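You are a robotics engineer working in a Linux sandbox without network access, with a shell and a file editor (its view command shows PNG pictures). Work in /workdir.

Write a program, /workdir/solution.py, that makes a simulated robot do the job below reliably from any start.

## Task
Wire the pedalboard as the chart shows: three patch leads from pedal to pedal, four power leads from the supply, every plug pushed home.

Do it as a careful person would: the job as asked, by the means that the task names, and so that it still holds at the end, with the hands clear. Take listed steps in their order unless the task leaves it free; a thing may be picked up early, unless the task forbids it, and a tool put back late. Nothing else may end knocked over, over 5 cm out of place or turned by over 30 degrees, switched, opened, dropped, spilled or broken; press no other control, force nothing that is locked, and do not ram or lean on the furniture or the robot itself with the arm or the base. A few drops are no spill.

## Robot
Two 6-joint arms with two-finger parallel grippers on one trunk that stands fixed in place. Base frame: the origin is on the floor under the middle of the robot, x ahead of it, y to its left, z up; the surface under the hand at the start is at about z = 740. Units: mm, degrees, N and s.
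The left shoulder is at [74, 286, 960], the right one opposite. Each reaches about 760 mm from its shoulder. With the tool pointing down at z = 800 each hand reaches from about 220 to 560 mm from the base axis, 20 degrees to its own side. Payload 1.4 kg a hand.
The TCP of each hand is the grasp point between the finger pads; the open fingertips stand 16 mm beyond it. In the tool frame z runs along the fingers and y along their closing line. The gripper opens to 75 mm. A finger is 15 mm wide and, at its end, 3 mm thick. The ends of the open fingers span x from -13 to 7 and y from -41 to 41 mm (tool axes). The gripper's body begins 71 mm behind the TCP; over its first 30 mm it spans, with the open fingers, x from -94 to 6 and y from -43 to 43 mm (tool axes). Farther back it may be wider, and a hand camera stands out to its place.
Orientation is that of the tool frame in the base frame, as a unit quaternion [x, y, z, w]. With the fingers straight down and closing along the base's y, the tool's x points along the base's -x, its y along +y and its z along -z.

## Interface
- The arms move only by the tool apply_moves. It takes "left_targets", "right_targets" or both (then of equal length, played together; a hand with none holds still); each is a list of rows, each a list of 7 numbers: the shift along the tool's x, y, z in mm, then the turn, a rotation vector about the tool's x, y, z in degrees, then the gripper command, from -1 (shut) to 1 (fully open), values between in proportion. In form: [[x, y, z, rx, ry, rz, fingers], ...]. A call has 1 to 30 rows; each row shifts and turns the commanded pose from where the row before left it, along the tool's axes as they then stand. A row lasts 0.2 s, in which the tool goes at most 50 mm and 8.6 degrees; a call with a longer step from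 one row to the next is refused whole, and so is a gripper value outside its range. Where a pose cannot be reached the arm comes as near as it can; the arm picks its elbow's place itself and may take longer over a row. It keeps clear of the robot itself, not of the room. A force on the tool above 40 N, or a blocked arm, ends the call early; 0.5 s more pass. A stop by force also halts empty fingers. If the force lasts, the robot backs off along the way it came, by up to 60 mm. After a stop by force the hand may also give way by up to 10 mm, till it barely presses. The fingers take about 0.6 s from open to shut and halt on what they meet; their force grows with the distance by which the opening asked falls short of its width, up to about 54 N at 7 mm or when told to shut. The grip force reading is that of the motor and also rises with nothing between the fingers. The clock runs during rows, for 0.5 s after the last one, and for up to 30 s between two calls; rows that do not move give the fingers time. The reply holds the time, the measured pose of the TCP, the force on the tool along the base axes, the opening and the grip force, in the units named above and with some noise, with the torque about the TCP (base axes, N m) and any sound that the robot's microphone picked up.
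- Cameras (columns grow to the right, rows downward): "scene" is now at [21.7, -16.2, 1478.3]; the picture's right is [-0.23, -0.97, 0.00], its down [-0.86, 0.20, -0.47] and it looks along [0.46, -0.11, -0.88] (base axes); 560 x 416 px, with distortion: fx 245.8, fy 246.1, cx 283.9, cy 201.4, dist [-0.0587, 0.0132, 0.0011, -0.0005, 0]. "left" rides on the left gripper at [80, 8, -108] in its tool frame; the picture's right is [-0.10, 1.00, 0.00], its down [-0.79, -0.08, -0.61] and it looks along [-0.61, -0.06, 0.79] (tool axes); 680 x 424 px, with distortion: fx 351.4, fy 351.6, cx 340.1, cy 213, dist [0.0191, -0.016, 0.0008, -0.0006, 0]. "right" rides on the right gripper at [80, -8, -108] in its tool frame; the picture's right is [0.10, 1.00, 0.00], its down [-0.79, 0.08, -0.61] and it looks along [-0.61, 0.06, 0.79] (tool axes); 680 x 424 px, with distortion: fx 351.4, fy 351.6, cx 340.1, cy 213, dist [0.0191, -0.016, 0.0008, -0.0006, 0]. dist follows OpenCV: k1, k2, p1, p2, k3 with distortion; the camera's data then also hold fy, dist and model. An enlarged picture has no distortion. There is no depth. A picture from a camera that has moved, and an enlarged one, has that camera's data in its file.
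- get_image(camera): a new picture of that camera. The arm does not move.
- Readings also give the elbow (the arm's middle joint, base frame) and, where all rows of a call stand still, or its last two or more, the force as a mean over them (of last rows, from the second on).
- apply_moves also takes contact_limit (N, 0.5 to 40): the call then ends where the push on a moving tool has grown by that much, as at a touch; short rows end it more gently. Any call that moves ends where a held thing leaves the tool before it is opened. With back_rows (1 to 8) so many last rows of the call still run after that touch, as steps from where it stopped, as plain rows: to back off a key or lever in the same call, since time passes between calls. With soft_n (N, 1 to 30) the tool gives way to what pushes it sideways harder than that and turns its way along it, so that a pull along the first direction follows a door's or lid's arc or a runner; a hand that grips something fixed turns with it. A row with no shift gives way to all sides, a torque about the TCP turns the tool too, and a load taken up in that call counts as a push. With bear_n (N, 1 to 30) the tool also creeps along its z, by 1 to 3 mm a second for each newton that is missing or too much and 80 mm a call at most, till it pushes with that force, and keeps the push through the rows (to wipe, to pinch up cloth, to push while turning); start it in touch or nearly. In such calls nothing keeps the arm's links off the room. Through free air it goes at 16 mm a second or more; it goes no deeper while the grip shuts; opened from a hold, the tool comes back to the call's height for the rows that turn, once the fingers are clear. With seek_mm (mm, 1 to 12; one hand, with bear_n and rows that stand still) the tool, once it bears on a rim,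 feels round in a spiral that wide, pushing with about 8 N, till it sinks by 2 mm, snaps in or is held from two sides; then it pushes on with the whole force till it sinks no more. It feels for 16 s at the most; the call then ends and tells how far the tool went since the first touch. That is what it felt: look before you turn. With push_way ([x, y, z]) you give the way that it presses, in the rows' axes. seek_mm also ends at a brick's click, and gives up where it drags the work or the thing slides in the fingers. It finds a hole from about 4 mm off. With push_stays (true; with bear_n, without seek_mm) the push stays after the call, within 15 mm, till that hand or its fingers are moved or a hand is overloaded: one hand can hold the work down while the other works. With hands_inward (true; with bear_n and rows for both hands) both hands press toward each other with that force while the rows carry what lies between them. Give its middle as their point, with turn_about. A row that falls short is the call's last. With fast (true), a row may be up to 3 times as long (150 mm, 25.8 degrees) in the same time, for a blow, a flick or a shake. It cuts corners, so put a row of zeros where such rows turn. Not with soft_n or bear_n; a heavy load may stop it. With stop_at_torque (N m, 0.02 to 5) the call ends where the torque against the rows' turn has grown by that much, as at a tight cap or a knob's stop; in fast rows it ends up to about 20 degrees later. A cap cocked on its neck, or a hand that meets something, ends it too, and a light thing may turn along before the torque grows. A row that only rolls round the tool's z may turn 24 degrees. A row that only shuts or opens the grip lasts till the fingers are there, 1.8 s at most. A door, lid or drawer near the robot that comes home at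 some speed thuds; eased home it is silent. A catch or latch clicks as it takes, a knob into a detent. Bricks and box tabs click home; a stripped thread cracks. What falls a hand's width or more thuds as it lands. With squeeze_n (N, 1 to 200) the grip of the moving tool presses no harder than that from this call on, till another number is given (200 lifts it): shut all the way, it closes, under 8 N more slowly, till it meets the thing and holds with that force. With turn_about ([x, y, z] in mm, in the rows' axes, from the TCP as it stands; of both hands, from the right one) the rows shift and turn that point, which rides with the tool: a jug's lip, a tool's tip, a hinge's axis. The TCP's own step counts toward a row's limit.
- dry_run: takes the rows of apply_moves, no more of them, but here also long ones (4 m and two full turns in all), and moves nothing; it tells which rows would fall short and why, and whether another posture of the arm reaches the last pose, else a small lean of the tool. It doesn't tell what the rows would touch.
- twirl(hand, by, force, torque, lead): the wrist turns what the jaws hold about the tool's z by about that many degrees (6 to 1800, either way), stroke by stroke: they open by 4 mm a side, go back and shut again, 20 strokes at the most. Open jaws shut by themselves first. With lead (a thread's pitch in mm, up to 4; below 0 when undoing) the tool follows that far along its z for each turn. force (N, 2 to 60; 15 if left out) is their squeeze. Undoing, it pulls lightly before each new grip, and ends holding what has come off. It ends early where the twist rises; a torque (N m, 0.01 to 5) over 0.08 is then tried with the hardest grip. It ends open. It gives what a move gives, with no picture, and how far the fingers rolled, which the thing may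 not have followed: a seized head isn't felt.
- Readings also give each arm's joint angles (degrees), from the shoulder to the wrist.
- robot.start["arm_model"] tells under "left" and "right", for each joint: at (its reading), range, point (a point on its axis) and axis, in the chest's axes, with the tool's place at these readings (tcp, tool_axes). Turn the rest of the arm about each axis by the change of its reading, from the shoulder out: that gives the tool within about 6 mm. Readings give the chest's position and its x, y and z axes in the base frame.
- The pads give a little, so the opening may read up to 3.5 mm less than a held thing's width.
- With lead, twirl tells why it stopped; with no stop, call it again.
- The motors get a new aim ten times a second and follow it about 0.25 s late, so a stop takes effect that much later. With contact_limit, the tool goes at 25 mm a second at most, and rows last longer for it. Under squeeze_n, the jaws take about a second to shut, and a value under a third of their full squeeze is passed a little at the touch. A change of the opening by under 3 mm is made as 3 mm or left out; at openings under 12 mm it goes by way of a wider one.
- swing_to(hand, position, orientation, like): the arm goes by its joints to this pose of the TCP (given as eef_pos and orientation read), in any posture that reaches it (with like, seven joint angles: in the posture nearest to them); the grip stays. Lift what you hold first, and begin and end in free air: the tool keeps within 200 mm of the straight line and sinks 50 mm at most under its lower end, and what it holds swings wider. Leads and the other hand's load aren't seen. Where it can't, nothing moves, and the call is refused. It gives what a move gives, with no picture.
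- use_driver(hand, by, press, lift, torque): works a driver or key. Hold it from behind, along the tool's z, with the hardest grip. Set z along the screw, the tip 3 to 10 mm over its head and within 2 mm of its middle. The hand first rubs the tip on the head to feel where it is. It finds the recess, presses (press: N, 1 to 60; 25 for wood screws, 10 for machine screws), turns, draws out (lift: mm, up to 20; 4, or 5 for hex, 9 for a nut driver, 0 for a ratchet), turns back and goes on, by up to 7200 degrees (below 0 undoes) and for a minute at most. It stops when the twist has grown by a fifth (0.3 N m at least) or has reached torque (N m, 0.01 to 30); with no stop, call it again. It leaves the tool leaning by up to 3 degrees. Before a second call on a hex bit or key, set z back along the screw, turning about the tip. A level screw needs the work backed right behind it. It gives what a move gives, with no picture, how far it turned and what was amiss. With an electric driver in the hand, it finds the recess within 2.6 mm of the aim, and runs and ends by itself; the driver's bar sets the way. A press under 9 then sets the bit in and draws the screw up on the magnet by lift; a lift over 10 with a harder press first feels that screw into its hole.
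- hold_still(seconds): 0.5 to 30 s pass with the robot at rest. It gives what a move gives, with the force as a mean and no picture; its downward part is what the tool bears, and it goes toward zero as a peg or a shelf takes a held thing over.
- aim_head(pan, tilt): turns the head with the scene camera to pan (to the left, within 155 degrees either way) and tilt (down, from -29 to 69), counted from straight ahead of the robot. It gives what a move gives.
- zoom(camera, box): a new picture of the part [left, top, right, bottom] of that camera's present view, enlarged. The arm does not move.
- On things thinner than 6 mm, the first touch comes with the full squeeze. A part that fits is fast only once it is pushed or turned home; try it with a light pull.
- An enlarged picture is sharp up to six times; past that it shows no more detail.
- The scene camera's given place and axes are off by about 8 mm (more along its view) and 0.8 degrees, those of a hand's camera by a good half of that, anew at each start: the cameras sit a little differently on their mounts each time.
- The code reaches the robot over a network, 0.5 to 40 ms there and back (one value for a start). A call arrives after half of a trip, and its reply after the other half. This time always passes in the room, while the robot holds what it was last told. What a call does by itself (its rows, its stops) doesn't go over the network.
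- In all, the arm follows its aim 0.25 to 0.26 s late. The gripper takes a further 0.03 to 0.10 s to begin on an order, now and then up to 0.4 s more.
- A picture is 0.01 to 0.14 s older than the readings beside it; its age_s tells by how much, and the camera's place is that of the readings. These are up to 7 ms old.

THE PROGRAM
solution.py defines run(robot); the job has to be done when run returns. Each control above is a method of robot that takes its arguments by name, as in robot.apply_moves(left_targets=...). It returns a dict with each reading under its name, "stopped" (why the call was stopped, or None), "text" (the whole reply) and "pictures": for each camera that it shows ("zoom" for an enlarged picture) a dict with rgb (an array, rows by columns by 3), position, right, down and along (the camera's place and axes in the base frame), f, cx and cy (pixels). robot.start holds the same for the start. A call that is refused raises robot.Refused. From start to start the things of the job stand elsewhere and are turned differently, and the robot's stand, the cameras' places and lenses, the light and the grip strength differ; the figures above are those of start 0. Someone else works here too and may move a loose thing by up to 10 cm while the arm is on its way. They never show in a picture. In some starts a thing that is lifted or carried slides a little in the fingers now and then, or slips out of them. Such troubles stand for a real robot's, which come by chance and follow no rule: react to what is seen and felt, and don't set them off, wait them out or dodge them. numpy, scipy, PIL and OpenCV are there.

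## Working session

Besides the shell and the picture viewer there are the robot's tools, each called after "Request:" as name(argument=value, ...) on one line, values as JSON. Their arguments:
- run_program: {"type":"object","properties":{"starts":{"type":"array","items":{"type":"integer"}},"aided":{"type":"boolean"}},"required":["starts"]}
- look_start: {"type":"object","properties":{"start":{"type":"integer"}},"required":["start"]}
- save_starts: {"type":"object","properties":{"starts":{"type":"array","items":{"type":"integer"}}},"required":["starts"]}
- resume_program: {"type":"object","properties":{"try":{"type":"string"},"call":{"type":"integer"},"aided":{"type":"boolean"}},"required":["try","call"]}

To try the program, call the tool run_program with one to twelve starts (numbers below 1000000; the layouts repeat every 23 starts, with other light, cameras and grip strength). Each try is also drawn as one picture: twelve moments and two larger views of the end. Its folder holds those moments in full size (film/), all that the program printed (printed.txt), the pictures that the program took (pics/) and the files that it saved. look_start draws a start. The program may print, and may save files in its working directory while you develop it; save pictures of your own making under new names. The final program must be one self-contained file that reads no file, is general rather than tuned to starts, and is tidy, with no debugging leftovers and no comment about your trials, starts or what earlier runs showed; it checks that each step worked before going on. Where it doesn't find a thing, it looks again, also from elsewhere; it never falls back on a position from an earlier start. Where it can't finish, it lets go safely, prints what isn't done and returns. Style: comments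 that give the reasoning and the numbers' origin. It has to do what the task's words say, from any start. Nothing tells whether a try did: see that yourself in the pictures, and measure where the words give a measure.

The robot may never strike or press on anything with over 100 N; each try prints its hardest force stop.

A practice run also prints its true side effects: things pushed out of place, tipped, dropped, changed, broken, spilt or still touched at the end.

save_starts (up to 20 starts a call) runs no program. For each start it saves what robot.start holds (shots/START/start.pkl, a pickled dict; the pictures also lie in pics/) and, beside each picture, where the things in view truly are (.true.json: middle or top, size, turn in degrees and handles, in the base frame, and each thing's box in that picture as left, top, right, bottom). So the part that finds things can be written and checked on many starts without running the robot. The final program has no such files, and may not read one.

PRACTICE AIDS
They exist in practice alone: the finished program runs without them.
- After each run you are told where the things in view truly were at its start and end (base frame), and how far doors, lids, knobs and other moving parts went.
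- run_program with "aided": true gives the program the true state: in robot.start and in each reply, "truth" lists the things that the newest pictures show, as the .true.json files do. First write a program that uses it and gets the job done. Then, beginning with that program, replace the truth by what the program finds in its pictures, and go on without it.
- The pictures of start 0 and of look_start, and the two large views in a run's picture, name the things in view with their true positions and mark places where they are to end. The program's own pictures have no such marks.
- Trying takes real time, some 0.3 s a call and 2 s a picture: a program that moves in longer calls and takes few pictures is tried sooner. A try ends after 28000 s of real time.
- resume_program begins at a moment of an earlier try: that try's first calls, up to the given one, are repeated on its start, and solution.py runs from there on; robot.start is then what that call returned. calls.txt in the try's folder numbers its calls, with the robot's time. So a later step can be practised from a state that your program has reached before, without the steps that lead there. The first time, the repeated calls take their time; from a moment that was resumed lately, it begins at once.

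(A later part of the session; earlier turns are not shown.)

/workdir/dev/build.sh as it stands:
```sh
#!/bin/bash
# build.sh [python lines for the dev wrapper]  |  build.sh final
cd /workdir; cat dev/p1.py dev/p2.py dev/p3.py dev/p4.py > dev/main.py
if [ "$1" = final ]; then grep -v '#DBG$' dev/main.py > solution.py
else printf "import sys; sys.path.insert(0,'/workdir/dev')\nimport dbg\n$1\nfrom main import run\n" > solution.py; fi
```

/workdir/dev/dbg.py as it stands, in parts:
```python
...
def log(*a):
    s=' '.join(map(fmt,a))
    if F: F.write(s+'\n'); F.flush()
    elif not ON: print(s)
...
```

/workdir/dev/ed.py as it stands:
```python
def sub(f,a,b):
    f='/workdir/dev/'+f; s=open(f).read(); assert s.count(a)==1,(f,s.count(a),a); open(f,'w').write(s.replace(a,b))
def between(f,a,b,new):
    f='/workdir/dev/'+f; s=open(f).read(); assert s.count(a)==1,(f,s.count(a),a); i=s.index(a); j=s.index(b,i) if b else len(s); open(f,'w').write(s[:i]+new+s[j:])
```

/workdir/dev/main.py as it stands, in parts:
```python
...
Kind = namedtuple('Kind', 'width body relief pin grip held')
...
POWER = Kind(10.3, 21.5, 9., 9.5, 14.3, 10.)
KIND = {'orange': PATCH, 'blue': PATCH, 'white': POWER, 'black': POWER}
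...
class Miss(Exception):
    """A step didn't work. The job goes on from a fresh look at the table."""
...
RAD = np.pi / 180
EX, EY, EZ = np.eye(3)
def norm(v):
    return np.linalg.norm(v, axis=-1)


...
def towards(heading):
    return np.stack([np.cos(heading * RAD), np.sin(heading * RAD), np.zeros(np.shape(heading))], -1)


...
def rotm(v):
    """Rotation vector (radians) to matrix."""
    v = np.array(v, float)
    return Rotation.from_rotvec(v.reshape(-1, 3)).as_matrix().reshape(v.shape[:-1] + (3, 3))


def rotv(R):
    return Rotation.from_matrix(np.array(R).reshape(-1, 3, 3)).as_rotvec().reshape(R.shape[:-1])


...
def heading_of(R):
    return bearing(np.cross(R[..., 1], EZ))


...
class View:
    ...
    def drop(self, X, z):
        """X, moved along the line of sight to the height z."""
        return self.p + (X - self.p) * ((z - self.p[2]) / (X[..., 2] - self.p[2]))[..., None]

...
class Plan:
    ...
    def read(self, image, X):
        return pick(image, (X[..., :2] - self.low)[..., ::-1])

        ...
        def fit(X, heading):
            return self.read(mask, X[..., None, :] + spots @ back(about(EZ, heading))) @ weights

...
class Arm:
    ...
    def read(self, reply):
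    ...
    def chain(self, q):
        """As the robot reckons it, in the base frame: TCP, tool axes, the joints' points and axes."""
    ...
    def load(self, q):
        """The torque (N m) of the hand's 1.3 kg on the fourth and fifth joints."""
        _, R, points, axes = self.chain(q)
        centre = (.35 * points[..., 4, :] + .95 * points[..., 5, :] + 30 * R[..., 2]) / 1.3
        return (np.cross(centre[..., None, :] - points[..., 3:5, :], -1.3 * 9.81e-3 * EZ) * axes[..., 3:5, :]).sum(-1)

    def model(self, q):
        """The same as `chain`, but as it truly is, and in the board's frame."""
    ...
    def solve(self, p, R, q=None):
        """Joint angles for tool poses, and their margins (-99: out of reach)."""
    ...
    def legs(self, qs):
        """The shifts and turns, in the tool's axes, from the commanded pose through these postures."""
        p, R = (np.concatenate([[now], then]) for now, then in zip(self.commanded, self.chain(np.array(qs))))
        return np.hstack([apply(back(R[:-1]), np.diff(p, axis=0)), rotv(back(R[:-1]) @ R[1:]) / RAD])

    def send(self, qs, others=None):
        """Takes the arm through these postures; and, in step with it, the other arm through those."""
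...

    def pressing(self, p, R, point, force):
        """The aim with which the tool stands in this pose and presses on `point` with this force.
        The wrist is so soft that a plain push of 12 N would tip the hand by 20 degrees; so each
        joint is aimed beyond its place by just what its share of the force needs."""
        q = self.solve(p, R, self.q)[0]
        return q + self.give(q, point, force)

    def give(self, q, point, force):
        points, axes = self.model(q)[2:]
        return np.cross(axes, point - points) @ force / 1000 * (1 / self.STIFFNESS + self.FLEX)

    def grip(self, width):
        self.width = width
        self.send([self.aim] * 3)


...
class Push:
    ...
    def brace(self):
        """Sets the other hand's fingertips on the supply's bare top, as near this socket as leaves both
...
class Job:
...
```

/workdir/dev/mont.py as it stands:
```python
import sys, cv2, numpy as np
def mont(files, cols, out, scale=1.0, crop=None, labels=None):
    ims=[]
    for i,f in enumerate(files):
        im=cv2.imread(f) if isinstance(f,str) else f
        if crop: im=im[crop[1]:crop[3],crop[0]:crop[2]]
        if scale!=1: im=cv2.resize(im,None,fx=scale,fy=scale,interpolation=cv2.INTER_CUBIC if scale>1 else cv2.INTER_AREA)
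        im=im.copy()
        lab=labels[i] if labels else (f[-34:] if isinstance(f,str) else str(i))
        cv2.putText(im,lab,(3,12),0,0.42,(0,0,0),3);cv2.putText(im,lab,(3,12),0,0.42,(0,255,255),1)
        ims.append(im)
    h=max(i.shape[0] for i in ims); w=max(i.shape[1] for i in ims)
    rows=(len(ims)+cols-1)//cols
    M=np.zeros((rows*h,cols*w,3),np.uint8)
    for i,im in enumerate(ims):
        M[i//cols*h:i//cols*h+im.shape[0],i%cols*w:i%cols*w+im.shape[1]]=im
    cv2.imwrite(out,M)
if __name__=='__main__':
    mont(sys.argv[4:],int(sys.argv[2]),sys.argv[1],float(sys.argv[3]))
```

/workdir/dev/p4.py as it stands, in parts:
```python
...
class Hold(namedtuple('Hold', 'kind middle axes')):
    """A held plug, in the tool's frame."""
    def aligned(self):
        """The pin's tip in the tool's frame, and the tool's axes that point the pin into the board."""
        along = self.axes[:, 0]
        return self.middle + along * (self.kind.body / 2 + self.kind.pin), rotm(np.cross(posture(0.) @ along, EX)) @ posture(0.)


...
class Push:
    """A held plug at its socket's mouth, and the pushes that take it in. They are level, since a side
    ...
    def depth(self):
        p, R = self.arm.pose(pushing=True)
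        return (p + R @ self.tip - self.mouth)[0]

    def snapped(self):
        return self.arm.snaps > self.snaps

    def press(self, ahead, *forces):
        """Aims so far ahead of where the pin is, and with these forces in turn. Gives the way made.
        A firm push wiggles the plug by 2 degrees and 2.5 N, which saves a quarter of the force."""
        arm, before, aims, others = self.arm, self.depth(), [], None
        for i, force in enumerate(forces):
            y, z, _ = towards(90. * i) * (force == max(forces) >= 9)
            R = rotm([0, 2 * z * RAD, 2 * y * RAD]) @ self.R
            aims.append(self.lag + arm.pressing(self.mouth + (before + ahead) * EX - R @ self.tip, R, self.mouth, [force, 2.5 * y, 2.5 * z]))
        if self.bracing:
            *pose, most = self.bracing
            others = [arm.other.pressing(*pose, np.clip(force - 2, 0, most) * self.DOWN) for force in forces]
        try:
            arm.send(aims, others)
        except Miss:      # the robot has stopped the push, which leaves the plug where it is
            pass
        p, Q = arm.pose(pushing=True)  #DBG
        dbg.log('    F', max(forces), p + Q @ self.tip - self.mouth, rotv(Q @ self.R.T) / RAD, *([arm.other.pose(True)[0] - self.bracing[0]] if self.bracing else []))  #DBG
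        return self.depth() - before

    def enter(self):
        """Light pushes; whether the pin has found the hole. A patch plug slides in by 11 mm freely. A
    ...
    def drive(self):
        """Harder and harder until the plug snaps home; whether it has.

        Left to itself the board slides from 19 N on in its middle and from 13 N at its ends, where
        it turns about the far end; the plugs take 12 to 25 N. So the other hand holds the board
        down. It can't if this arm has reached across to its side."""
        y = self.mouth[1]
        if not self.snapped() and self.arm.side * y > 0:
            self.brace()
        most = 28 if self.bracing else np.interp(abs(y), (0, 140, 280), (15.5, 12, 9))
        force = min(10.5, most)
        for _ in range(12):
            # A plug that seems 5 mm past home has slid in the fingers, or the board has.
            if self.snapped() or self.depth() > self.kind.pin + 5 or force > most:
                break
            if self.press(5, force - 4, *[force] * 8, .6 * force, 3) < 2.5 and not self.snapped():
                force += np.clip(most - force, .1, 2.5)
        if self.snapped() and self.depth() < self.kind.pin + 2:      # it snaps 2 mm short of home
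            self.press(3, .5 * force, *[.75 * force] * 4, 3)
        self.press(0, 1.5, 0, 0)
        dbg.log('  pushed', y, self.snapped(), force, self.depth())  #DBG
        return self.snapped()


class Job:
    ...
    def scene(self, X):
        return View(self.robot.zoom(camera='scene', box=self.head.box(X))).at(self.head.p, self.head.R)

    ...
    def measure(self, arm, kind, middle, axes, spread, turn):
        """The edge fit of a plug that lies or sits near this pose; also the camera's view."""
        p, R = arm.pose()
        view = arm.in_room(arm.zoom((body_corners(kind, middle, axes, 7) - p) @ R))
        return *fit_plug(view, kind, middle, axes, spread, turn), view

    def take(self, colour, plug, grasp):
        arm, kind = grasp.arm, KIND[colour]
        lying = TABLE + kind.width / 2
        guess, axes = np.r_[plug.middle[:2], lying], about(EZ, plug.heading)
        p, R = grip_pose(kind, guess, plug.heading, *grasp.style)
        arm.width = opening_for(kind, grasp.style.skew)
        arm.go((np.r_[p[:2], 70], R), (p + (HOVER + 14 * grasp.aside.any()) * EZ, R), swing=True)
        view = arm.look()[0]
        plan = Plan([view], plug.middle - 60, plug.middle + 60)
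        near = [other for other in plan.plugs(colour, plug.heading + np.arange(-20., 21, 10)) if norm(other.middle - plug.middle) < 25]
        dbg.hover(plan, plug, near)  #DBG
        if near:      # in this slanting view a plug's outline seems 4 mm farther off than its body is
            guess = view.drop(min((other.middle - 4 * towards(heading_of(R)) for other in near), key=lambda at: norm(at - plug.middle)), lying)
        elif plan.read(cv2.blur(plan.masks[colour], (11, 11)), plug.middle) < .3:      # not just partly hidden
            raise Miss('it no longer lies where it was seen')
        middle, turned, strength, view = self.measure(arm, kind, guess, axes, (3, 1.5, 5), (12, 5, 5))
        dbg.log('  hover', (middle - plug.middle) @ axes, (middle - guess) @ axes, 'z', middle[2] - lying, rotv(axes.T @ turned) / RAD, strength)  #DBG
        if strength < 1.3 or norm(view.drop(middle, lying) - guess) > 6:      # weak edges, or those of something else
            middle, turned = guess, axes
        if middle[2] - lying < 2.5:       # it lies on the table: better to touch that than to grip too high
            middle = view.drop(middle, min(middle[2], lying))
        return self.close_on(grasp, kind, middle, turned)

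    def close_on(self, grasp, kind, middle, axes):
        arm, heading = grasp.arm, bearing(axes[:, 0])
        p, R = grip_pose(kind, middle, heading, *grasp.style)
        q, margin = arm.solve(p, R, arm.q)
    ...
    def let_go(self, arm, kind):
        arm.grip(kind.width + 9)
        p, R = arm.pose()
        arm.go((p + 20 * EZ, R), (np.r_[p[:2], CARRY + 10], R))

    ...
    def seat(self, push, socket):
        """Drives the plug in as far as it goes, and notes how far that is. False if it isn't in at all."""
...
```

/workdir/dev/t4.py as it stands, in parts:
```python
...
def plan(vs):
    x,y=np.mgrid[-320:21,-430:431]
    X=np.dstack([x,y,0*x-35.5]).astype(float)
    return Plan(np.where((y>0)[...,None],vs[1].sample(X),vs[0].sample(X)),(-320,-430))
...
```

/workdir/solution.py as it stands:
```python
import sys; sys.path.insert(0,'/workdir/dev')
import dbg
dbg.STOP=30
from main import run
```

```bash
cd /workdir/runs && sed -n "/== round 14 /,/== round 15 /p" 042_start0/log.txt | cut -c1-160; sed -n "/== round 10 /,/== round 11 /p" 042_start1/log.txt | cut -c1-200;  sed -n "/== round 2 /,/== round 3 /p" 042_start1/log.txt | grep -vE "settle|look|<d" | cut -c1-120; sed -n 592,603p 042_start0/calls.txt | cut -c1-250; sed -n "/== round 15 /,/== round 16 /p" 042_start0/log.txt | tail -12 | cut -c1-150
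```

```text
== round 14 call 546 t 863.80 real 1686.30
slid ([0.0 0.1 0.0] -0.02)
 lead white None 28 (([-91.0 -291.0] -93 1.18) ([-76.0 -73.0] 109 0.83))
 lead black DRIVE 9V 9 (([-194.0 101.0] -80 0.98))
   <d060>
 step 2.88 black [-193.8 101.4] -79.57 left (0.00 0.00 30.00 0.00) [0.0 0.0] supply 1 
  look left 7 [-0.2 0.0 0.2] [0.0 -0.1 -0.0] res [-0.2 0.0 0.1] 1
  near (([-0.2 11.2] 2.85 0.79))
   <d061>
   <d062>
  hover [0.5 -0.2 -1.3] [15.2 -2.1 -1.0] z -0.99 [13.3 0.3 0.9] 1.97
     settle [-1.7 2.5 -9.4] [-0.1 0.4 -0.1]
     settle [0.9 -1.1 1.7] [-0.2 0.2 -0.1]
     settle [0.1 0.8 0.1] [0.1 -0.0 -0.0]
     settle [0.1 0.8 -13.9] [0.1 -0.0 -0.0]
     settle [-1.7 0.4 -1.1] [0.1 0.0 -0.2]
  down [-0.1 -0.3 0.3] (0.30 2.50 2.70)
  grip 0.00 [0.2 -0.6 1.9]
MISS the fingers closed at 0.0 mm, not on the plug alone
== round 15 call 563 t 886.10 real 1716.07
== round 10 call 379 t 598.00 real 986.07
slid ([0.4 -0.1 0.0] 0.01)
 lead white None 5 (([-135.0 -61.0] 89 1.17) ([-134.0 -279.0] -90 1.18))
 lead white None 6 (([-76.0 121.0] -103 1.19) ([-24.0 333.0] 76 1.17))
 lead black REVERB 9V 14 (([-184.0 -137.0] 69 0.96))
 lead black None 19 (([-71.0 319.0] 81 0.94) ([-106.0 27.0] -89 0.65))
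   <d041>
 step 0.03 black [-184.5 -136.6] 68.68 right (0.00 0.00 30.00 0.00) [0.0 0.0] supply 4 
  look right 9 [0.1 -0.3 0.7] [-0.0 -0.2 0.0] res [0.2 -0.2 0.5] 5
  near (([1.0 2.7] -1.36 0.89))
   <d042>
   <d043>
  hover [2.7 0.2 -1.6] [3.5 0.1 -1.3] z -1.26 [-9.1 -0.5 -1.8] 2.23
     settle [-1.7 -2.3 -6.2] [-0.3 0.6 -0.1]
     settle [-0.3 -0.3 1.0] [-0.1 0.2 -0.1]
     settle [-0.3 -0.3 -13.0] [-0.1 0.2 -0.1]
     settle [-0.7 -0.1 -1.8] [-0.2 0.3 0.2]
  down [-0.5 0.5 -1.6] (-2.30 -2.50 8.30)
  ! (stops so far: 1, the hardest at 40 N stopped in row 1 (right hand): the force on the tool passed its limit at 40 N (the readings are from after the stop); the commanded pose is now the measured o
MISS stopped in row 1 (right hand): the force on the tool passed its limit at 40 N (the readings are from after the stop); the commanded pose is now the measured one
== round 11 call 397 t 619.20 real 1011.09
== round 2 call 69 t 118.60 real 153.75
slid ([0.2 -0.0 0.0] -0.02)
 lead orange None 2 (([-198.0 -173.0] -102 1.18) ([-156.0 7.0] 76 1.17))
 lead orange DRIVE OUT 3 (([-180.0 156.0] -146 1.12))
 lead blue None 2 (([-236.0 153.0] 84 1.18) ([-272.0 -185.0] -96 1.16))
 lead white None 2 (([-134.0 -279.0] -90 1.17) ([-135.0 -61.0] 89 1.17))
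 lead white None 4 (([-76.0 121.0] -103 1.18) ([-24.0 333.0] 76 1.17))
 lead black None 2 (([-53.0 53.0] 82 1.09) ([-91.0 -249.0] -96 1.05))
 lead black None 8 (([-111.0 15.0] -97 1.03) ([-71.0 319.0] 81 0.95))
 step 1.02 orange [-180.4 156.4] -146.32 left (0.00 0.00 20.00 0.00) [0.0 0.0] PHASE IN 
  no marks left 0
  near (([-9.8 -1.9] 0.26 1.14))
  hover [5.2 -3.3 1.7] [1.0 0.5 0.7] z 0.68 [7.1 8.2 -0.1] 1.98
  down [-0.2 1.3 -0.1] (0.00 -0.70 3.00)
  grip 12.50 [0.7 -1.5 -0.0]
  lags (4)
  hold [-3.1 -2.0 0.6] [3.6 -0.3 0.2] 2.25 at [8.4 -2.0 -8.4] 12.50
  lags (4 3 5 3 4)
  target [-0.4 -0.7 0.1]
  hold [-1.4 2.3 -0.0] [0.2 -0.5 0.3] 2.26 at [8.3 0.2 -9.0] 12.50
     step -4 [-4.6 0.7 -0.4]
     step -2.50 [-0.4 -1.8 -0.3]
     step -1 [-2.7 -0.1 -1.5]
  mark 95
    F 1.50 [3.5 -0.8 1.9] [-0.3 -0.6 -0.1]
    F 1.50 [3.5 -0.7 1.7] [-0.2 0.4 -0.2]
    F 4.50 [3.4 -0.5 1.5] [-0.2 0.6 -0.4]
    F 7.50 [3.6 -1.3 2.1] [-0.6 0.8 -0.6]
    F 0 [-11.9 3.9 0.4] [-0.4 0.9 -0.0]
  target [0.0 0.1 -0.0]
  hold [-1.2 -0.7 0.8] [2.6 0.7 -0.4] 2.32 at [7.6 -0.5 -8.6] 12.50
     step -4 [-3.9 0.4 -0.6]
     step -2.50 [-3.0 0.1 -0.6]
     step -1 [-0.6 -0.7 0.8]
  mark 107
    F 1.50 [5.6 0.5 -1.1] [0.6 -0.5 0.3]
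    F 1.50 [12.7 1.0 -1.0] [0.5 -0.4 0.5]
    F 1.50 [13.6 1.4 -1.5] [1.0 0.7 0.2]
    F 4.50 [15.0 1.4 -1.3] [0.8 0.3 0.3]
    F 7.50 [19.8 1.3 -1.1] [0.7 -0.4 0.4]
  brace -21.95 0.00 25.00 0.00 give 0.61 apart 147.00 q [32.9 57.1 56.9 42.4 99.9 22.7] 0.61
    F 10.50 [22.9 1.6 -1.7] [0.8 0.4 0.3] [-4.8 -5.1 2.0]
    F 10.50 [23.4 1.7 -1.4] [0.5 0.6 0.3] [-5.1 -4.8 1.9]
    F 13.00 [26.5 1.4 -1.5] [0.7 0.3 0.4] [-3.3 -2.5 3.6]
    F 13.00 [27.7 1.7 -1.3] [0.7 0.8 0.3] [-3.5 -2.7 2.3]
    F 15.50 [31.0 1.5 -1.3] [0.6 0.5 0.3] [-2.5 -2.5 2.7]
  ! (heard: snap)
    F 15.50 [33.0 1.8 -0.9] [1.1 0.5 0.2] [-2.6 -2.6 2.1]
    F 1.50 [33.2 1.9 -1.3] [1.1 0.4 0.3] [0.0 -1.6 3.3]
  pushed 168.05 True 15.50 33.15
== round 3 call 125 t 205.80 real 317.37
592 919.6 s apply_moves
593 922.5 s apply_moves
594 925.6 s apply_moves
595 926.7 s apply_moves
596 927.5 s swing_to
597 928.3 s swing_to
598 929.5 s apply_moves
599 930.4 s apply_moves
600 934.5 s apply_moves
601 935.7 s apply_moves
602 936.8 s apply_moves
603 942.6 s apply_moves
    F 1.50 [2.4 -0.5 -0.3] [0.2 0.8 -0.4]
    F 4.50 [4.3 -1.0 -1.1] [-0.3 0.7 -0.3]
    F 7.50 [5.4 -1.2 0.1] [0.0 0.7 -0.4]
  brace -48.00 0.00 15.00 20.00 give 0.46 apart 77.90 q [7.1 57.4 57.8 47.1 69.0 10.7] 1.06
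    F 10.50 [6.9 -0.7 -0.6] [0.3 0.8 -0.3] [-4.1 -1.9 2.0]
  ! (heard: snap)
    F 13.00 [10.8 -0.6 -0.6] [0.1 0.4 -0.1] [-3.2 -2.1 1.7]
  ! (left hand out of reach, approached as far as the arm can: row 2 (row 2: the arm is stretched; short by 9.0 mm and 1.0 degrees))
    F 9.75 [11.4 1.3 -1.1] [1.6 1.8 -0.8] [-3.1 -2.2 1.6]
    F 1.50 [14.6 -3.3 5.4] [-1.1 -0.7 -0.3] [-2.3 -1.8 1.6]
  pushed 45.29 True 13.00 14.58
== round 16 call 603 t 942.60 real 1850.92
```

```bash
cd /workdir/dev && cat > /tmp/a.py <<'EOF'
from off import *
for f in sorted(glob.glob('/workdir/runs/042_start0/mk*.pkl')):
    job,c,(arm,hold,target,socket)=pickle.load(open(f,'rb'))
    tip,R=hold.aligned(); p=target+hold.kind.pin*EX-R@tip
    q=arm.solve(p,R,arm.q)[0]
    print(c,arm.name,socket,q,arm.give(q,target,20*EX),job.board.origin)
EOF
python /tmp/a.py; python - <<'EOF'
import json,glob
f=glob.glob('/workdir/shots/0/pics/*scene.true.json')[0]
print(str(json.load(open(f)))[:900])
EOF
ls /workdir/runs/042_start1 | head -8; ls /workdir/runs/042_start1/pics | wc -l; du -sh /workdir/runs; df -h /workdir | tail -1
```

```text
{'time_s': 0.0, 'things': [{'name': 'orange patch lead', 'centre': [298.0, 83.0, 743.0], 'corners': [[285.0, 12.0, 747.0], [285.0, 12.0, 747.0], [312.0, 154.0, 747.0], [312.0, 154.0, 747.0]], 'top_z': 747.0, 'box': [217, 244, 251, 251]}, {'name': 'orange patch plug', 'centre': [319.0, 184.0, 746.0], 'size': [13.0, 13.0, 66.0], 'yaw': -54.0, 'tilt': 90, 'foot_top_z': [740.0, 753.0], 'box': [185, 245, 200, 250]}, {'name': 'orange patch plug', 'centre': [281.0, -19.0, 747.0], 'size': [13.0, 13.0, 66.0], 'yaw': 136.0, 'tilt': 91, 'foot_top_z': [740.0, 754.0], 'box': [251, 242, 272, 248]}, {'name': 'orange patch lead', 'centre': [313.0, -253.0, 743.0], 'corners': [[319.0, -182.0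, 747.0], [308.0, -325.0, 747.0], [308.0, -325.0, 747.0], [319.0, -182.0, 747.0]], 'top_z': 747.0, 'box': [309, 216, 350, 225]}, {'name': 'orange patch plug', 'centre': [321.0, -151.0, 746.0], 'size': [13.0, 13.0, 66.0
calls.txt
ck027.pkl
ck069.pkl
ck125.pkl
ck168.pkl
ck188.pkl
ck230.pkl
ck270.pkl
298
1.7G	/workdir/runs
/dev/vda        252G  3.4G   78G   5% /Traceback (most recent call last):
  File "/tmp/a.py", line 1, in <module>
    from off import *
ModuleNotFoundError: No module named 'off'
```

```bash
cd /workdir/dev && PYTHONPATH=/workdir/dev python /tmp/a.py
```

```text
Traceback (most recent call last):
  File "/tmp/a.py", line 1, in <module>
    from off import *
  File "/workdir/dev/off.py", line 3, in <module>
    import pickle,glob,time,numpy as np,cv2,dbg,main
ModuleNotFoundError: No module named 'cv2'
```

```bash
cd /workdir/dev && echo $PYTHONPATH; python - < /tmp/a.py
```

```text
53 left DRIVE OUT [25.9 46.3 83.5 35.1 99.2 31.9] [ -3.2  -2.3  -4.6 -26.7  10.8  -0. ] [ 502.6 -102.1  781. ]
96 left PHASE IN [ 31.8  47.1  83.9  29.4 104.3  36.3] [ -3.8  -2.1  -4.2 -24.3  12.1  -0. ] [ 502.6 -102.1  781. ]
136 right REVERB IN [ -5.7  33.1 109.9   7.   83.5  -5.8] [  0.7  -2.6  -5.7 -28.9  -2.6   0. ] [ 502.6 -102.1  781. ]
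200 right DELAY OUT [  0.9  33.4 108.7   9.9  86.7  -0.2] [  0.1  -2.6  -5.7 -29.4  -0.4  -0.1] [ 502.6 -102.1  781. ]
243 right DELAY IN [ 9.1 38.3 97.7 23.7 89.6  7.6] [ -0.8  -2.6  -5.5 -30.2   2.8   0. ] [ 502.6 -102.1  781. ]
286 right PHASE OUT [ 35.7  48.5  80.5  25.6 102.7  31.1] [ -3.8  -2.1  -4.2 -24.6  11.6   0. ] [ 502.6 -102.1  781. ]
332 right REVERB 9V [-10.1  34.7 106.1  10.4  81.5 -10. ] [  1.2  -2.5  -5.5 -28.8  -4.2   0. ] [ 502.6 -102.1  781. ]
368 right supply 4 [ 17.7  36.9 101.9  13.8  94.5  14.9] [ -1.6  -2.5  -5.4 -28.6   5.7   0.1] [ 502.6 -102.1  781. ]
445 right DELAY 9V [  4.8  33.8 107.6  10.   88.    2.4] [ -0.3  -2.6  -5.7 -29.5   0.9  -0. ] [ 502.6 -102.1  781. ]
481 right supply 3 [ 23.2  33.7 115.3  -8.5 100.8  17.2] [ -2.   -2.4  -5.3 -24.7   5.7  -0. ] [ 502.6 -102.1  781. ]
531 left DRIVE 9V [ 24.6  38.  101.7  16.  103.1  29.1] [ -2.8  -2.3  -4.9 -25.7   9.5  -0.1] [ 502.6 -102.1  781. ]
587 left supply 1 [ 42.8  70.8  37.2  53.8 111.2  48.4] [ -5.6  -1.8  -2.6 -20.6  15.4   0.2] [ 502.6 -102.1  781. ]
635 right supply 2 [25.4 39.9 97.2 14.6 98.2 21. ] [ -2.4  -2.3  -5.  -26.9   8.    0. ] [ 502.6 -102.1  781. ]
671 right PHASE 9V [ 38.5  53.2  71.4  31.2 103.6  33.9] [ -4.2  -2.   -3.9 -23.9  12.4   0.1] [ 502.6 -102.1  781. ]
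```

```bash
cd /workdir/dev && python - <<'EOF'
from off import *
job,c,(arm,hold,target,socket)=pickle.load(open('/workdir/runs/042_start0/mk587.pkl','rb'))
tip,R0=hold.aligned(); lag=arm.aim-arm.q; print(lag, arm.q)
for d,forces in ((11.9,(9,13,13,13,13)),(13.8,(6.5,9.75,9.75,9.75,9.75,3))):
  for i,force in enumerate(forces):
    y,z,_=towards(90.*i)*(force==max(forces)); R=rotm([0,2*z*RAD,2*y*RAD])@R0
    a=lag+arm.pressing(target+d*EX-R@tip,R,target,[force,2.5*y,2.5*z]); print(force,a,arm.chain(a)[0])
EOF
sed -n "/== round 15 /,/== round 16 /p" ../runs/042_start0/log.txt | grep -E "settle|step" | cut -c1-100
```

```text
[-0.2 -0.4  0.   0.2 -0.5 -0.3] [ 43.4  67.7  44.3  50.4 111.4  49.2]
9 [ 39.9  70.5  34.3  45.5 117.6  48. ] [560.7 -55.7 823.3]
13 [ 38.3  73.6  23.6  46.8 119.9  48.1] [594.3 -52.1 856. ]
13 [ 39.3  68.4  36.5  36.3 117.6  46.3] [587.2 -69.  849.1]
13 [ 39.2  68.3  40.8  37.7 121.3  47.9] [576.4 -46.1 822.7]
13 [ 38.1  72.2  30.4  46.9 123.6  49.8] [584.2 -29.9 831.8]
6.5 [ 40.4  71.5  33.1  48.8 115.6  47.9] [546.1 -58.5 813.9]
9.75 [ 39.   75.4  21.   51.7 117.3  47.9] [575.4 -57.3 842. ]
9.75 [ 40.1  69.3  35.6  40.2 115.   46.2] [568.4 -73.9 834.7]
9.75 [ 40.   69.1  40.1  41.5 118.7  47.8] [557.9 -50.5 809.7]
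9.75 [ 38.9  73.4  29.   51.  121.1  49.6] [565.7 -34.7 819.1]
3 [ 41.4  71.8  33.6  52.4 112.9  47.8] [522.3 -61.7 802. ]
 step 6.90 black [-199.4 93.1] -83.74 left (0.00 0.00 30.00 0.00) [0.0 0.0] supply 1 
     settle [-6.2 0.3 -7.7] [0.5 0.5 -0.0]
     settle [0.8 0.4 1.4] [-0.1 -0.2 -0.2]
     settle [0.8 0.4 -12.6] [-0.1 -0.2 -0.2]
     settle [0.6 0.0 -1.6] [-0.2 -0.2 -0.1]
     settle [5.2 -0.1 -4.4] [-0.1 0.3 0.0]
     settle [-0.6 0.2 0.8] [-0.1 0.1 0.0]
     step -4 [-5.4 -0.1 -0.9]
     step -2.50 [-2.2 -0.9 -0.5]
     step -1 [-1.1 1.2 -4.2]
```

```bash
cd /workdir/dev && cat > x8.py <<'EOF'
import numpy as np, pickle, dbg, cv2
from main import *
def run(robot):
    job=Job(robot); arm=job.arms[0]
    for base in ([39.,75.4,21,51.7,117.3,47.9],[10,60,21,40,90,10]):
      for e in (45,35,30,25,20,15,10,5):
        q=np.array(base,float); q[1]+=(21-e)/2; q[2]=e
        leg=arm.legs([q])[0]
        r=robot.dry_run(left_targets=[[*map(float,leg),1]])
        print(e,arm.chain(q)[0].round(),r['text'][:170].replace('\n',' | '))
EOF
./build.sh "from x8 import run as r2\nimport main; main.run=r2"
```

```text
(no output)
```

Request:
run_program(starts=[0])

```text
start 0: the program ran to its end; ended at 1 s after 16 calls; force stops 0; side effects: none; picture: runs/043_start0/film.png
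truly, at the start (base frame, mm): orange patch lead middle [298.0, 83.0, 743.0]; orange patch plug middle [319.0, 184.0, 746.0], turned -54.0 degrees; orange patch plug middle [281.0, -19.0, 747.0], turned 136.0 degrees; orange patch lead middle [313.0, -253.0, 743.0]; orange patch plug middle [321.0, -151.0, 746.0], turned -164.0 degrees; orange patch plug middle [305.0, -356.0, 746.0], turned -164.0 degrees; blue patch lead middle [276.0, 11.0, 743.0]; blue patch plug middle [274.0, 193.0, 746.0], turned 168.0 degrees; blue patch plug middle [278.0, -166.0, 746.0], turned -165.0 degrees; black power lead middle [356.0, 87.0, 742.0]; black power plug middle [372.0, 238.0, 745.0], turned -176.0 degrees; black power plug middle [340.0, -64.0, 745.0], turned -176.0 degrees; white power lead middle [441.0, -301.0, 742.0]; white power plug middle [442.0, -192.0, 745.0], turned -167.0 degrees; white power plug middle [440.0, -410.0, 745.0], turned -169.0 degrees; white power lead middle [459.0, 19.0, 742.0]
truly, at the end (base frame, mm): orange patch lead middle [298.0, 83.0, 743.0]; orange patch plug middle [319.0, 184.0, 746.0], turned -54.0 degrees; orange patch plug middle [281.0, -19.0, 747.0], turned 136.0 degrees; orange patch lead middle [313.0, -253.0, 743.0]; orange patch plug middle [321.0, -151.0, 746.0], turned -164.0 degrees; orange patch plug middle [305.0, -356.0, 746.0], turned -164.0 degrees; blue patch lead middle [276.0, 11.0, 743.0]; blue patch plug middle [274.0, 193.0, 746.0], turned 168.0 degrees; blue patch plug middle [278.0, -166.0, 746.0], turned -165.0 degrees; black power lead middle [356.0, 87.0, 742.0]; black power plug middle [372.0, 238.0, 745.0], turned -176.0 degrees; black power plug middle [340.0, -64.0, 745.0], turned -176.0 degrees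; white power lead middle [441.0, -301.0, 742.0]; white power plug middle [442.0, -192.0, 745.0], turned -167.0 degrees; white power plug middle [440.0, -410.0, 745.0], turned -169.0 degrees; white power lead middle [459.0, 19.0, 742.0]
45 [525. -16. 825.] every row is in reach
35 [548. -35. 831.] every row is in reach
30 [559. -43. 835.] every row is in reach
25 [569. -51. 839.] every row is in reach
20 [577. -58. 843.] every row is in reach
15 [585. -65. 847.] every row is in reach
10 [592. -70. 852.] every row is in reach
5 [598. -75. 856.] every row is in reach
45 [659. 187. 988.] every row is in reach
35 [ 685.  182. 1005.] every row is in reach
30 [ 696.  180. 1014.] every row is in reach
25 [ 706.  178. 1022.] every row is in reach
20 [ 715.  177. 1030.] every row is in reach
15 [ 722.  176. 1038.] every row is in reach
10 [ 729.  174. 1046.] every row is in reach
5 [ 734.  174. 1054.] every row is in reach
```

```bash
cd /workdir/dev && python - <<'EOF'
from ed import *
between('p2.py',"    def pressing(self","    def grip(",'''    def pressing(self, p, R, *load):
        """The aim with which the tool stands in this pose and presses as `give` is told. The wrist
        is so soft that a plain push of 12 N would tip the hand by 20 degrees; so each joint is
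        aimed beyond its place by just what its share of the load needs."""
        q = self.solve(p, R, self.q)[0]
        return q + self.give(q, *load)

    def give(self, q, point, force, torque=np.zeros(3)):
        """How far the joints give when the tool presses on a point with this force and torque (N m)."""
        points, axes = self.model(q)[2:]
        return (np.cross(axes, point - points) @ force / 1000 + axes @ torque) * (1 / self.STIFFNESS + self.FLEX)

''')
between('p4.py',"        A firm push wiggles","        if self.bracing:",'''        A firm push wiggles the plug with 2.5 N and 0.6 N m, which saves a quarter of the force."""
        arm, before, aims, others = self.arm, self.depth(), [], None
        p = self.mouth + (before + ahead) * EX - self.R @ self.tip
        for i, force in enumerate(forces):
            y, z, _ = towards(90. * i) * (force == max(forces) >= 9)
            aims.append(self.lag + arm.pressing(p, self.R, self.mouth, [force, 2.5 * y, 2.5 * z], [0, .6 * z, .6 * y]))
''')
sub('p4.py',"""        if self.snapped() and self.depth() < self.kind.pin + 2:      # it snaps 2 mm short of home
            self.press(3, .5 * force, *[.75 * force] * 4, 3)
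""","""        if self.snapped():        # that is some 2 mm short of home
            force = min(force, 18)
            self.press(3, force - 4, *[force] * 5, .6 * force, 3)
""")
between('p4.py',"        if near:      # in this slanting","        return self.close_on(grasp, kind, middle, turned)",'''        if near:      # in this slanting view a plug's outline seems 4 mm farther off than its body is
            seen = view.drop(min((other.middle - 4 * towards(heading_of(R)) for other in near), key=lambda at: norm(at - plug.middle)), lying)
            guesses = [seen] if norm(seen - guess) < 4 else [guess, seen]
        elif plan.read(cv2.blur(plan.masks[colour], (11, 11)), plug.middle) > .3:      # it is there, but partly hidden
            guesses = [guess]
        else:
            raise Miss('it no longer lies where it was seen')
        middle, turned, strength, view = max((self.measure(arm, kind, guess, axes, (3, 1.5, 5), (12, 5, 5)) for guess in guesses),
                                             key=lambda fit: fit[2])
        dbg.log('  hover', (middle - plug.middle) @ axes, *[(middle - guess) @ axes for guess in guesses], 'z', middle[2] - lying, rotv(axes.T @ turned) / RAD, strength)  #DBG
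        if strength < 1.3 or norm(view.drop(middle, lying) - guesses).min() > 7:      # weak edges, or those of something else
            middle, turned = guesses[0], axes
        elif middle[2] - lying < 2.5:       # it lies on the table, and the fit is least sure of its distance
            middle = view.drop(middle, np.clip(middle[2], lying - .7, lying))
''')
EOF
cat > x7.py <<'EOF'
import numpy as np, pickle, dbg, cv2
from main import *
import main
Kind.__new__.__defaults__=(0,)
def run(robot):
    job,arm,hold,target,socket=dbg.load(robot,main.MK)
    L,R=job.arms; L.other,R.other=R,L
    hold=Hold(KIND['orange'] if hold.kind[0]>12 else POWER,*hold[1:])
    push=Push(arm,hold,target)
    print('enter',push.enter(),push.depth()); job.seat(push,socket); job.let_go(arm,hold.kind)
    print(open('log.txt').read())
EOF
./build.sh "import main; main.MK='/workdir/runs/036_start0/mk122.pkl'\nfrom x7 import run as r2\nimport main; main.run=r2"; grep -h "hover" ../runs/042_start[01]/log.txt | cut -c1-100;  sed -n "/== round 3 /,/== round 4 /p" ../runs/042_start0/log.txt | grep -E "^    F"
```

```text
  hover [3.2 2.4 -1.3] [2.0 -0.0 -2.3] z -2.26 [-0.3 -0.9 1.0] 1.92
  hover [5.1 -1.2 2.3] [-0.3 0.8 1.3] z 1.32 [-0.2 8.5 0.1] 1.87
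  hover [2.4 -1.1 -0.2] [0.7 0.2 -1.2] z -1.20 [0.2 -0.6 -0.8] 2.16
  hover [0.5 0.2 3.1] [-5.4 -0.3 2.1] z 2.05 [-6.2 7.2 2.7] 2.17
  hover [4.6 1.8 2.1] [0.5 -0.2 1.1] z 1.13 [-12.1 8.2 -0.4] 1.97
  hover [0.6 -1.3 0.7] [1.7 1.5 -0.3] z -0.31 [-0.4 0.5 -0.5] 1.89
  hover [5.9 1.5 2.3] [-3.4 -0.5 1.3] z 1.31 [-14.6 0.4 -0.3] 1.62
  hover [1.7 -0.5 -2.5] [3.5 -0.1 -2.1] z -2.13 [-0.4 -1.3 -0.4] 2.48
  hover [3.1 0.8 -1.2] [1.7 0.1 -0.9] z -0.86 [-13.3 -1.2 1.5] 2.40
  hover [1.5 -0.1 -1.6] [-0.1 2.0 -1.3] z -1.27 [0.1 -1.1 -1.0] 1.97
  hover [2.1 1.6 1.8] [-0.6 -0.3 2.2] z 2.18 [-17.3 15.2 -4.2] 2.06
  hover [2.1 -0.5 -1.5] [10.1 0.4 -1.1] z -1.14 [0.3 0.3 -0.7] 2.39
  hover [0.5 -0.2 -1.3] [15.2 -2.1 -1.0] z -0.99 [13.3 0.3 0.9] 1.97
  hover [1.0 -0.3 -2.1] [3.3 -0.2 -1.7] z -1.72 [4.9 -0.0 2.1] 2.14
  hover [-0.6 0.6 -1.2] [0.5 0.4 -0.9] z -0.86 [0.2 -1.4 -0.8] 2.35
  hover [1.9 0.5 0.2] [-0.3 0.1 0.6] z 0.59 [-0.5 0.6 -1.5] 2.31
  hover [2.8 -0.2 0.3] [-0.8 0.2 -0.7] z -0.65 [-0.3 -0.4 1.1] 2.02
  hover [5.2 -3.3 1.7] [1.0 0.5 0.7] z 0.68 [7.1 8.2 -0.1] 1.98
  hover [2.2 0.8 -0.1] [0.0 -0.3 -1.1] z -1.09 [1.3 -0.8 0.7] 2.10
  hover [0.4 -1.7 1.6] [-5.6 -0.2 0.6] z 0.55 [2.1 7.0 4.0] 1.82
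  hover [3.1 0.7 3.4] [-0.9 -0.3 2.4] z 2.38 [-11.7 8.4 -0.2] 1.77
  hover [1.7 -2.5 0.8] [0.1 0.8 -0.2] z -0.17 [0.2 -0.0 0.5] 1.63
  hover [3.0 1.4 2.0] [-1.9 -0.4 1.0] z 1.03 [8.0 0.9 0.1] 2.01
  hover [2.0 0.2 -1.9] [3.2 -0.1 -1.5] z -1.54 [0.1 -0.1 -0.5] 2.31
  hover [2.7 0.2 -1.6] [3.5 0.1 -1.3] z -1.26 [-9.1 -0.5 -1.8] 2.23
  hover [1.3 -0.1 -1.4] [-0.0 0.7 -1.0] z -1.01 [-5.9 -1.2 -2.5] 2.23
  hover [-0.2 0.4 0.5] [-2.3 -0.2 0.9] z 0.90 [0.4 1.1 1.0] 2.17
  hover [1.6 0.6 1.5] [-2.5 -0.1 1.8] z 1.81 [6.4 7.1 -2.6] 2.23
  hover [3.8 -0.9 -1.7] [2.3 0.5 -1.4] z -1.38 [-0.2 -0.5 1.2] 2.41
  hover [2.1 0.5 -1.6] [5.3 -0.7 -1.2] z -1.23 [17.4 -0.2 8.1] 1.61
  hover [0.3 0.2 -0.3] [-0.8 0.0 0.0] z 0.02 [0.2 0.0 0.0] 2.09
  hover [0.8 1.4 -0.2] [-1.8 -0.6 0.1] z 0.13 [-8.9 0.2 0.3] 2.20
  hover [2.1 -2.1 1.2] [-0.6 0.1 1.6] z 1.55 [0.2 13.2 3.4] 2.08
    F 1.50 [4.6 -1.1 -0.2] [-0.1 -0.1 -0.2]
    F 1.50 [9.6 -1.0 0.1] [0.0 -0.3 -0.1]
    F 1.50 [11.5 -0.8 -0.4] [0.2 0.3 -0.1]
    F 4.50 [13.5 0.1 -0.5] [0.1 0.3 -0.1]
    F 7.50 [15.3 -0.0 -0.4] [-0.1 0.2 -0.3]
    F 10.50 [20.3 0.6 -0.3] [-0.0 -0.5 0.2] [2.2 0.3 2.2]
    F 10.50 [21.0 0.4 -0.1] [0.1 0.8 0.2] [0.3 -2.2 3.1]
    F 13.00 [24.8 0.4 -0.1] [0.1 0.1 0.2] [-2.4 -1.9 2.8]
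    F 13.00 [28.9 0.2 -0.7] [0.3 0.3 0.3] [-1.8 -2.7 3.2]
    F 13.00 [30.7 -0.1 -1.1] [-0.2 1.0 0.0] [-0.2 -2.8 2.4]
    F 9.75 [31.1 1.4 -0.9] [0.2 0.7 0.4] [-2.5 -1.4 2.5]
    F 1.50 [31.2 0.2 -0.8] [-0.0 0.6 0.0] [-1.6 -1.2 3.4]
```

Request:
resume_program(try="036_start0", call=122)

```text
start 0: the program ran to its end; ended at 232 s after 19 calls; force stops 0; side effects: none; picture: runs/044_start0/film.png
truly, at the start (base frame, mm): orange patch lead middle [298.0, 83.0, 743.0]; orange patch plug middle [319.0, 184.0, 746.0], turned -54.0 degrees; orange patch plug middle [281.0, -19.0, 747.0], turned 136.0 degrees; orange patch lead middle [313.0, -253.0, 743.0]; orange patch plug middle [321.0, -151.0, 746.0], turned -164.0 degrees; orange patch plug middle [305.0, -356.0, 746.0], turned -164.0 degrees; blue patch lead middle [276.0, 11.0, 743.0]; blue patch plug middle [274.0, 193.0, 746.0], turned 168.0 degrees; blue patch plug middle [278.0, -166.0, 746.0], turned -165.0 degrees; black power lead middle [356.0, 87.0, 742.0]; black power plug middle [372.0, 238.0, 745.0], turned -176.0 degrees; black power plug middle [340.0, -64.0, 745.0], turned -176.0 degrees; white power lead middle [441.0, -301.0, 742.0]; white power plug middle [442.0, -192.0, 745.0], turned -167.0 degrees; white power plug middle [440.0, -410.0, 745.0], turned -169.0 degrees; white power lead middle [459.0, 19.0, 742.0]
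truly, at the end (base frame, mm): orange patch lead middle [436.0, 78.0, 775.0]; orange patch plug middle [499.0, 98.0, 781.0], turned 76.0 degrees; orange patch plug middle [502.0, 53.0, 781.0], turned -89.0 degrees; orange patch lead middle [418.0, -316.0, 765.0]; orange patch plug middle [324.0, -281.0, 747.0], turned 10.0 degrees; orange patch plug middle [519.0, -326.0, 781.0], turned 21.0 degrees; blue patch lead middle [275.0, 11.0, 743.0]; blue patch plug middle [274.0, 193.0, 746.0], turned -180.0 degrees; blue patch plug middle [278.0, -166.0, 746.0], turned -179.0 degrees; black power lead middle [356.0, 87.0, 742.0]; black power plug middle [372.0, 238.0, 745.0], turned -176.0 degrees; black power plug middle [340.0, -64.0, 745.0], turned -176.0 degrees; white power lead middle [441.0, -301.0, 742.0]; white power plug middle [442.0, -192.0, 745.0], turned -167.0 degrees; white power lead middle [459.0, 19.0, 742.0]; white power plug middle [466.0, 128.0, 745.0], turned -170.0 degrees
enter True 13.167464962560217
    F 1.50 [4.0 -1.1 0.2] [-0.1 -0.4 -0.3]
    F 1.50 [10.5 -1.5 -0.0] [-0.2 -0.3 -0.3]
    F 1.50 [11.7 -1.6 -0.6] [-0.0 0.7 -0.3]
    F 4.50 [13.0 -0.9 -0.5] [-0.1 0.6 -0.2]
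    F 7.50 [13.2 -1.3 -0.3] [-0.2 0.6 -0.3]
  brace -21.69 10.00 55.00 0.00 give 1.05 apart 150.50 q [46.5 70.7 44.5 19.6 120.6 29.9] 1.08
    F 10.50 [19.8 -1.5 -0.2] [-0.3 0.6 -0.1] [1.4 3.3 3.5]
    F 10.50 [20.7 -1.4 -0.6] [-0.5 1.2 -0.1] [1.3 3.3 2.9]
    F 13.00 [21.2 -0.5 -0.7] [-0.3 1.1 0.1] [-0.7 4.2 2.0]
    F 15.50 [22.3 -1.1 -0.4] [-0.4 1.1 -0.1] [0.6 2.2 2.0]
    F 18.00 [27.6 -1.6 -0.3] [-0.5 -0.0 -0.0] [-0.1 -2.0 1.5]
  ! (heard: snap)
    F 18.00 [31.5 -1.4 -0.5] [-0.3 0.3 0.0] [-1.5 -3.2 2.5]
    F 18.00 [31.5 -1.2 -0.9] [-0.2 0.9 -0.0] [-3.6 -2.9 1.7]
    F 1.50 [31.2 -1.2 -0.7] [-0.2 1.0 -0.0] [-1.4 -3.9 3.9]
  pushed -211.69 True 18.00 31.20
```

```bash
cd /workdir/dev && cat > x7.py <<'EOF'
import numpy as np, pickle, dbg, cv2
from main import *
import main
Kind.__new__.__defaults__=(0,)
def pulse(self,force,side,ang,mom,n=8,ahead=5):
    arm=self.arm; before=self.depth()
    tipat=self.mouth+(before+ahead)*EX
    qs=[];fs=[]
    ph=np.arange(n)*2*np.pi/4
    seq=[(force-4*np.sign(force),0,0)]+[(force,np.cos(a),np.sin(a)) for a in ph]+[(force*.6,0,0),(np.sign(force)*3,0,0)]
    for f,c,s in seq:
        Q=rotm(np.array([0,s,c])*ang*RAD)
        qs.append(self.lag+arm.pressing(tipat-Q@self.R@self.tip,Q@self.R,self.mouth,np.array([f,side*c,side*s]),np.array([0,s,c])*mom)); fs.append(abs(f))
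    *pose,most=self.bracing
    others=[arm.other.pressing(*pose,np.clip(f-2,0,most)*self.DOWN) for f in fs]
    try: arm.send(qs,others)
    except Miss as e: dbg.log('stop')
    return self.depth()
def run(robot):
    job,arm,hold,target,socket=dbg.load(robot,main.MK)
    L,R=job.arms; L.other,R.other=R,L
    hold=Hold(KIND['orange'] if hold.kind[0]>12 else POWER,*hold[1:])
    push=Push(arm,hold,target)
    push.enter(); push.brace()
    for i in range(3): push.press(5,7,*[11]*8,6,3)
    # each variant in turn at rising force; the gains tell which one moves the plug
    V=((2.5,0,.6),(2.5,0,1.),(2.5,2,0),(-2.5,0,.6),(4,0,.6))
    for force in (13,14.5,16,17.5):
        out=[]
        for v in V:
            b=push.depth(); out.append('%.1f'%(pulse(push,force,*v)-b))
            if push.snapped(): break
        print(force,*out,'%.1f'%push.depth())
        if push.snapped(): break
EOF
./build.sh "import main; main.MK='/workdir/runs/036_start0/mk122.pkl'\nfrom x7 import run as r2\nimport main; main.run=r2"
```

```text
(no output)
```

Request:
resume_program(try="036_start0", call=122)

```text
start 0: the program ran to its end; ended at 233 s after 16 calls; force stops 0; side effects: pb board is still touched; pb patch b b is still touched; picture: runs/045_start0/film.png
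truly, at the start (base frame, mm): orange patch lead middle [298.0, 83.0, 743.0]; orange patch plug middle [319.0, 184.0, 746.0], turned -54.0 degrees; orange patch plug middle [281.0, -19.0, 747.0], turned 136.0 degrees; orange patch lead middle [313.0, -253.0, 743.0]; orange patch plug middle [321.0, -151.0, 746.0], turned -164.0 degrees; orange patch plug middle [305.0, -356.0, 746.0], turned -164.0 degrees; blue patch lead middle [276.0, 11.0, 743.0]; blue patch plug middle [274.0, 193.0, 746.0], turned 168.0 degrees; blue patch plug middle [278.0, -166.0, 746.0], turned -165.0 degrees; black power lead middle [356.0, 87.0, 742.0]; black power plug middle [372.0, 238.0, 745.0], turned -176.0 degrees; black power plug middle [340.0, -64.0, 745.0], turned -176.0 degrees; white power lead middle [441.0, -301.0, 742.0]; white power plug middle [442.0, -192.0, 745.0], turned -167.0 degrees; white power plug middle [440.0, -410.0, 745.0], turned -169.0 degrees; white power lead middle [459.0, 19.0, 742.0]
truly, at the end (base frame, mm): orange patch lead middle [417.0, -315.0, 765.0]; orange patch plug middle [322.0, -279.0, 747.0], turned 4.0 degrees; orange patch plug middle [518.0, -326.0, 781.0], turned 59.0 degrees; blue patch lead middle [275.0, 11.0, 743.0]; blue patch plug middle [274.0, 193.0, 746.0], turned -180.0 degrees; blue patch plug middle [278.0, -166.0, 746.0], turned -179.0 degrees; black power lead middle [356.0, 87.0, 742.0]; black power plug middle [340.0, -64.0, 745.0], turned -176.0 degrees; white power lead middle [441.0, -301.0, 742.0]; white power plug middle [442.0, -192.0, 745.0], turned -167.0 degrees; white power lead middle [459.0, 19.0, 742.0]; white power plug middle [453.0, -90.0, 745.0], turned -172.0 degrees; black power lead middle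 [391.0, -79.0, 742.0]; black power plug middle [390.0, 73.0, 745.0], turned -169.0 degrees; black power plug middle [393.0, -231.0, 745.0], turned -169.0 degrees; pedalboard middle [579.0, -111.0, 780.0], turned -87.0 degrees
13 0.7 2.1 3.0 0.4 1.0 28.5
14.5 1.5 29.9
```

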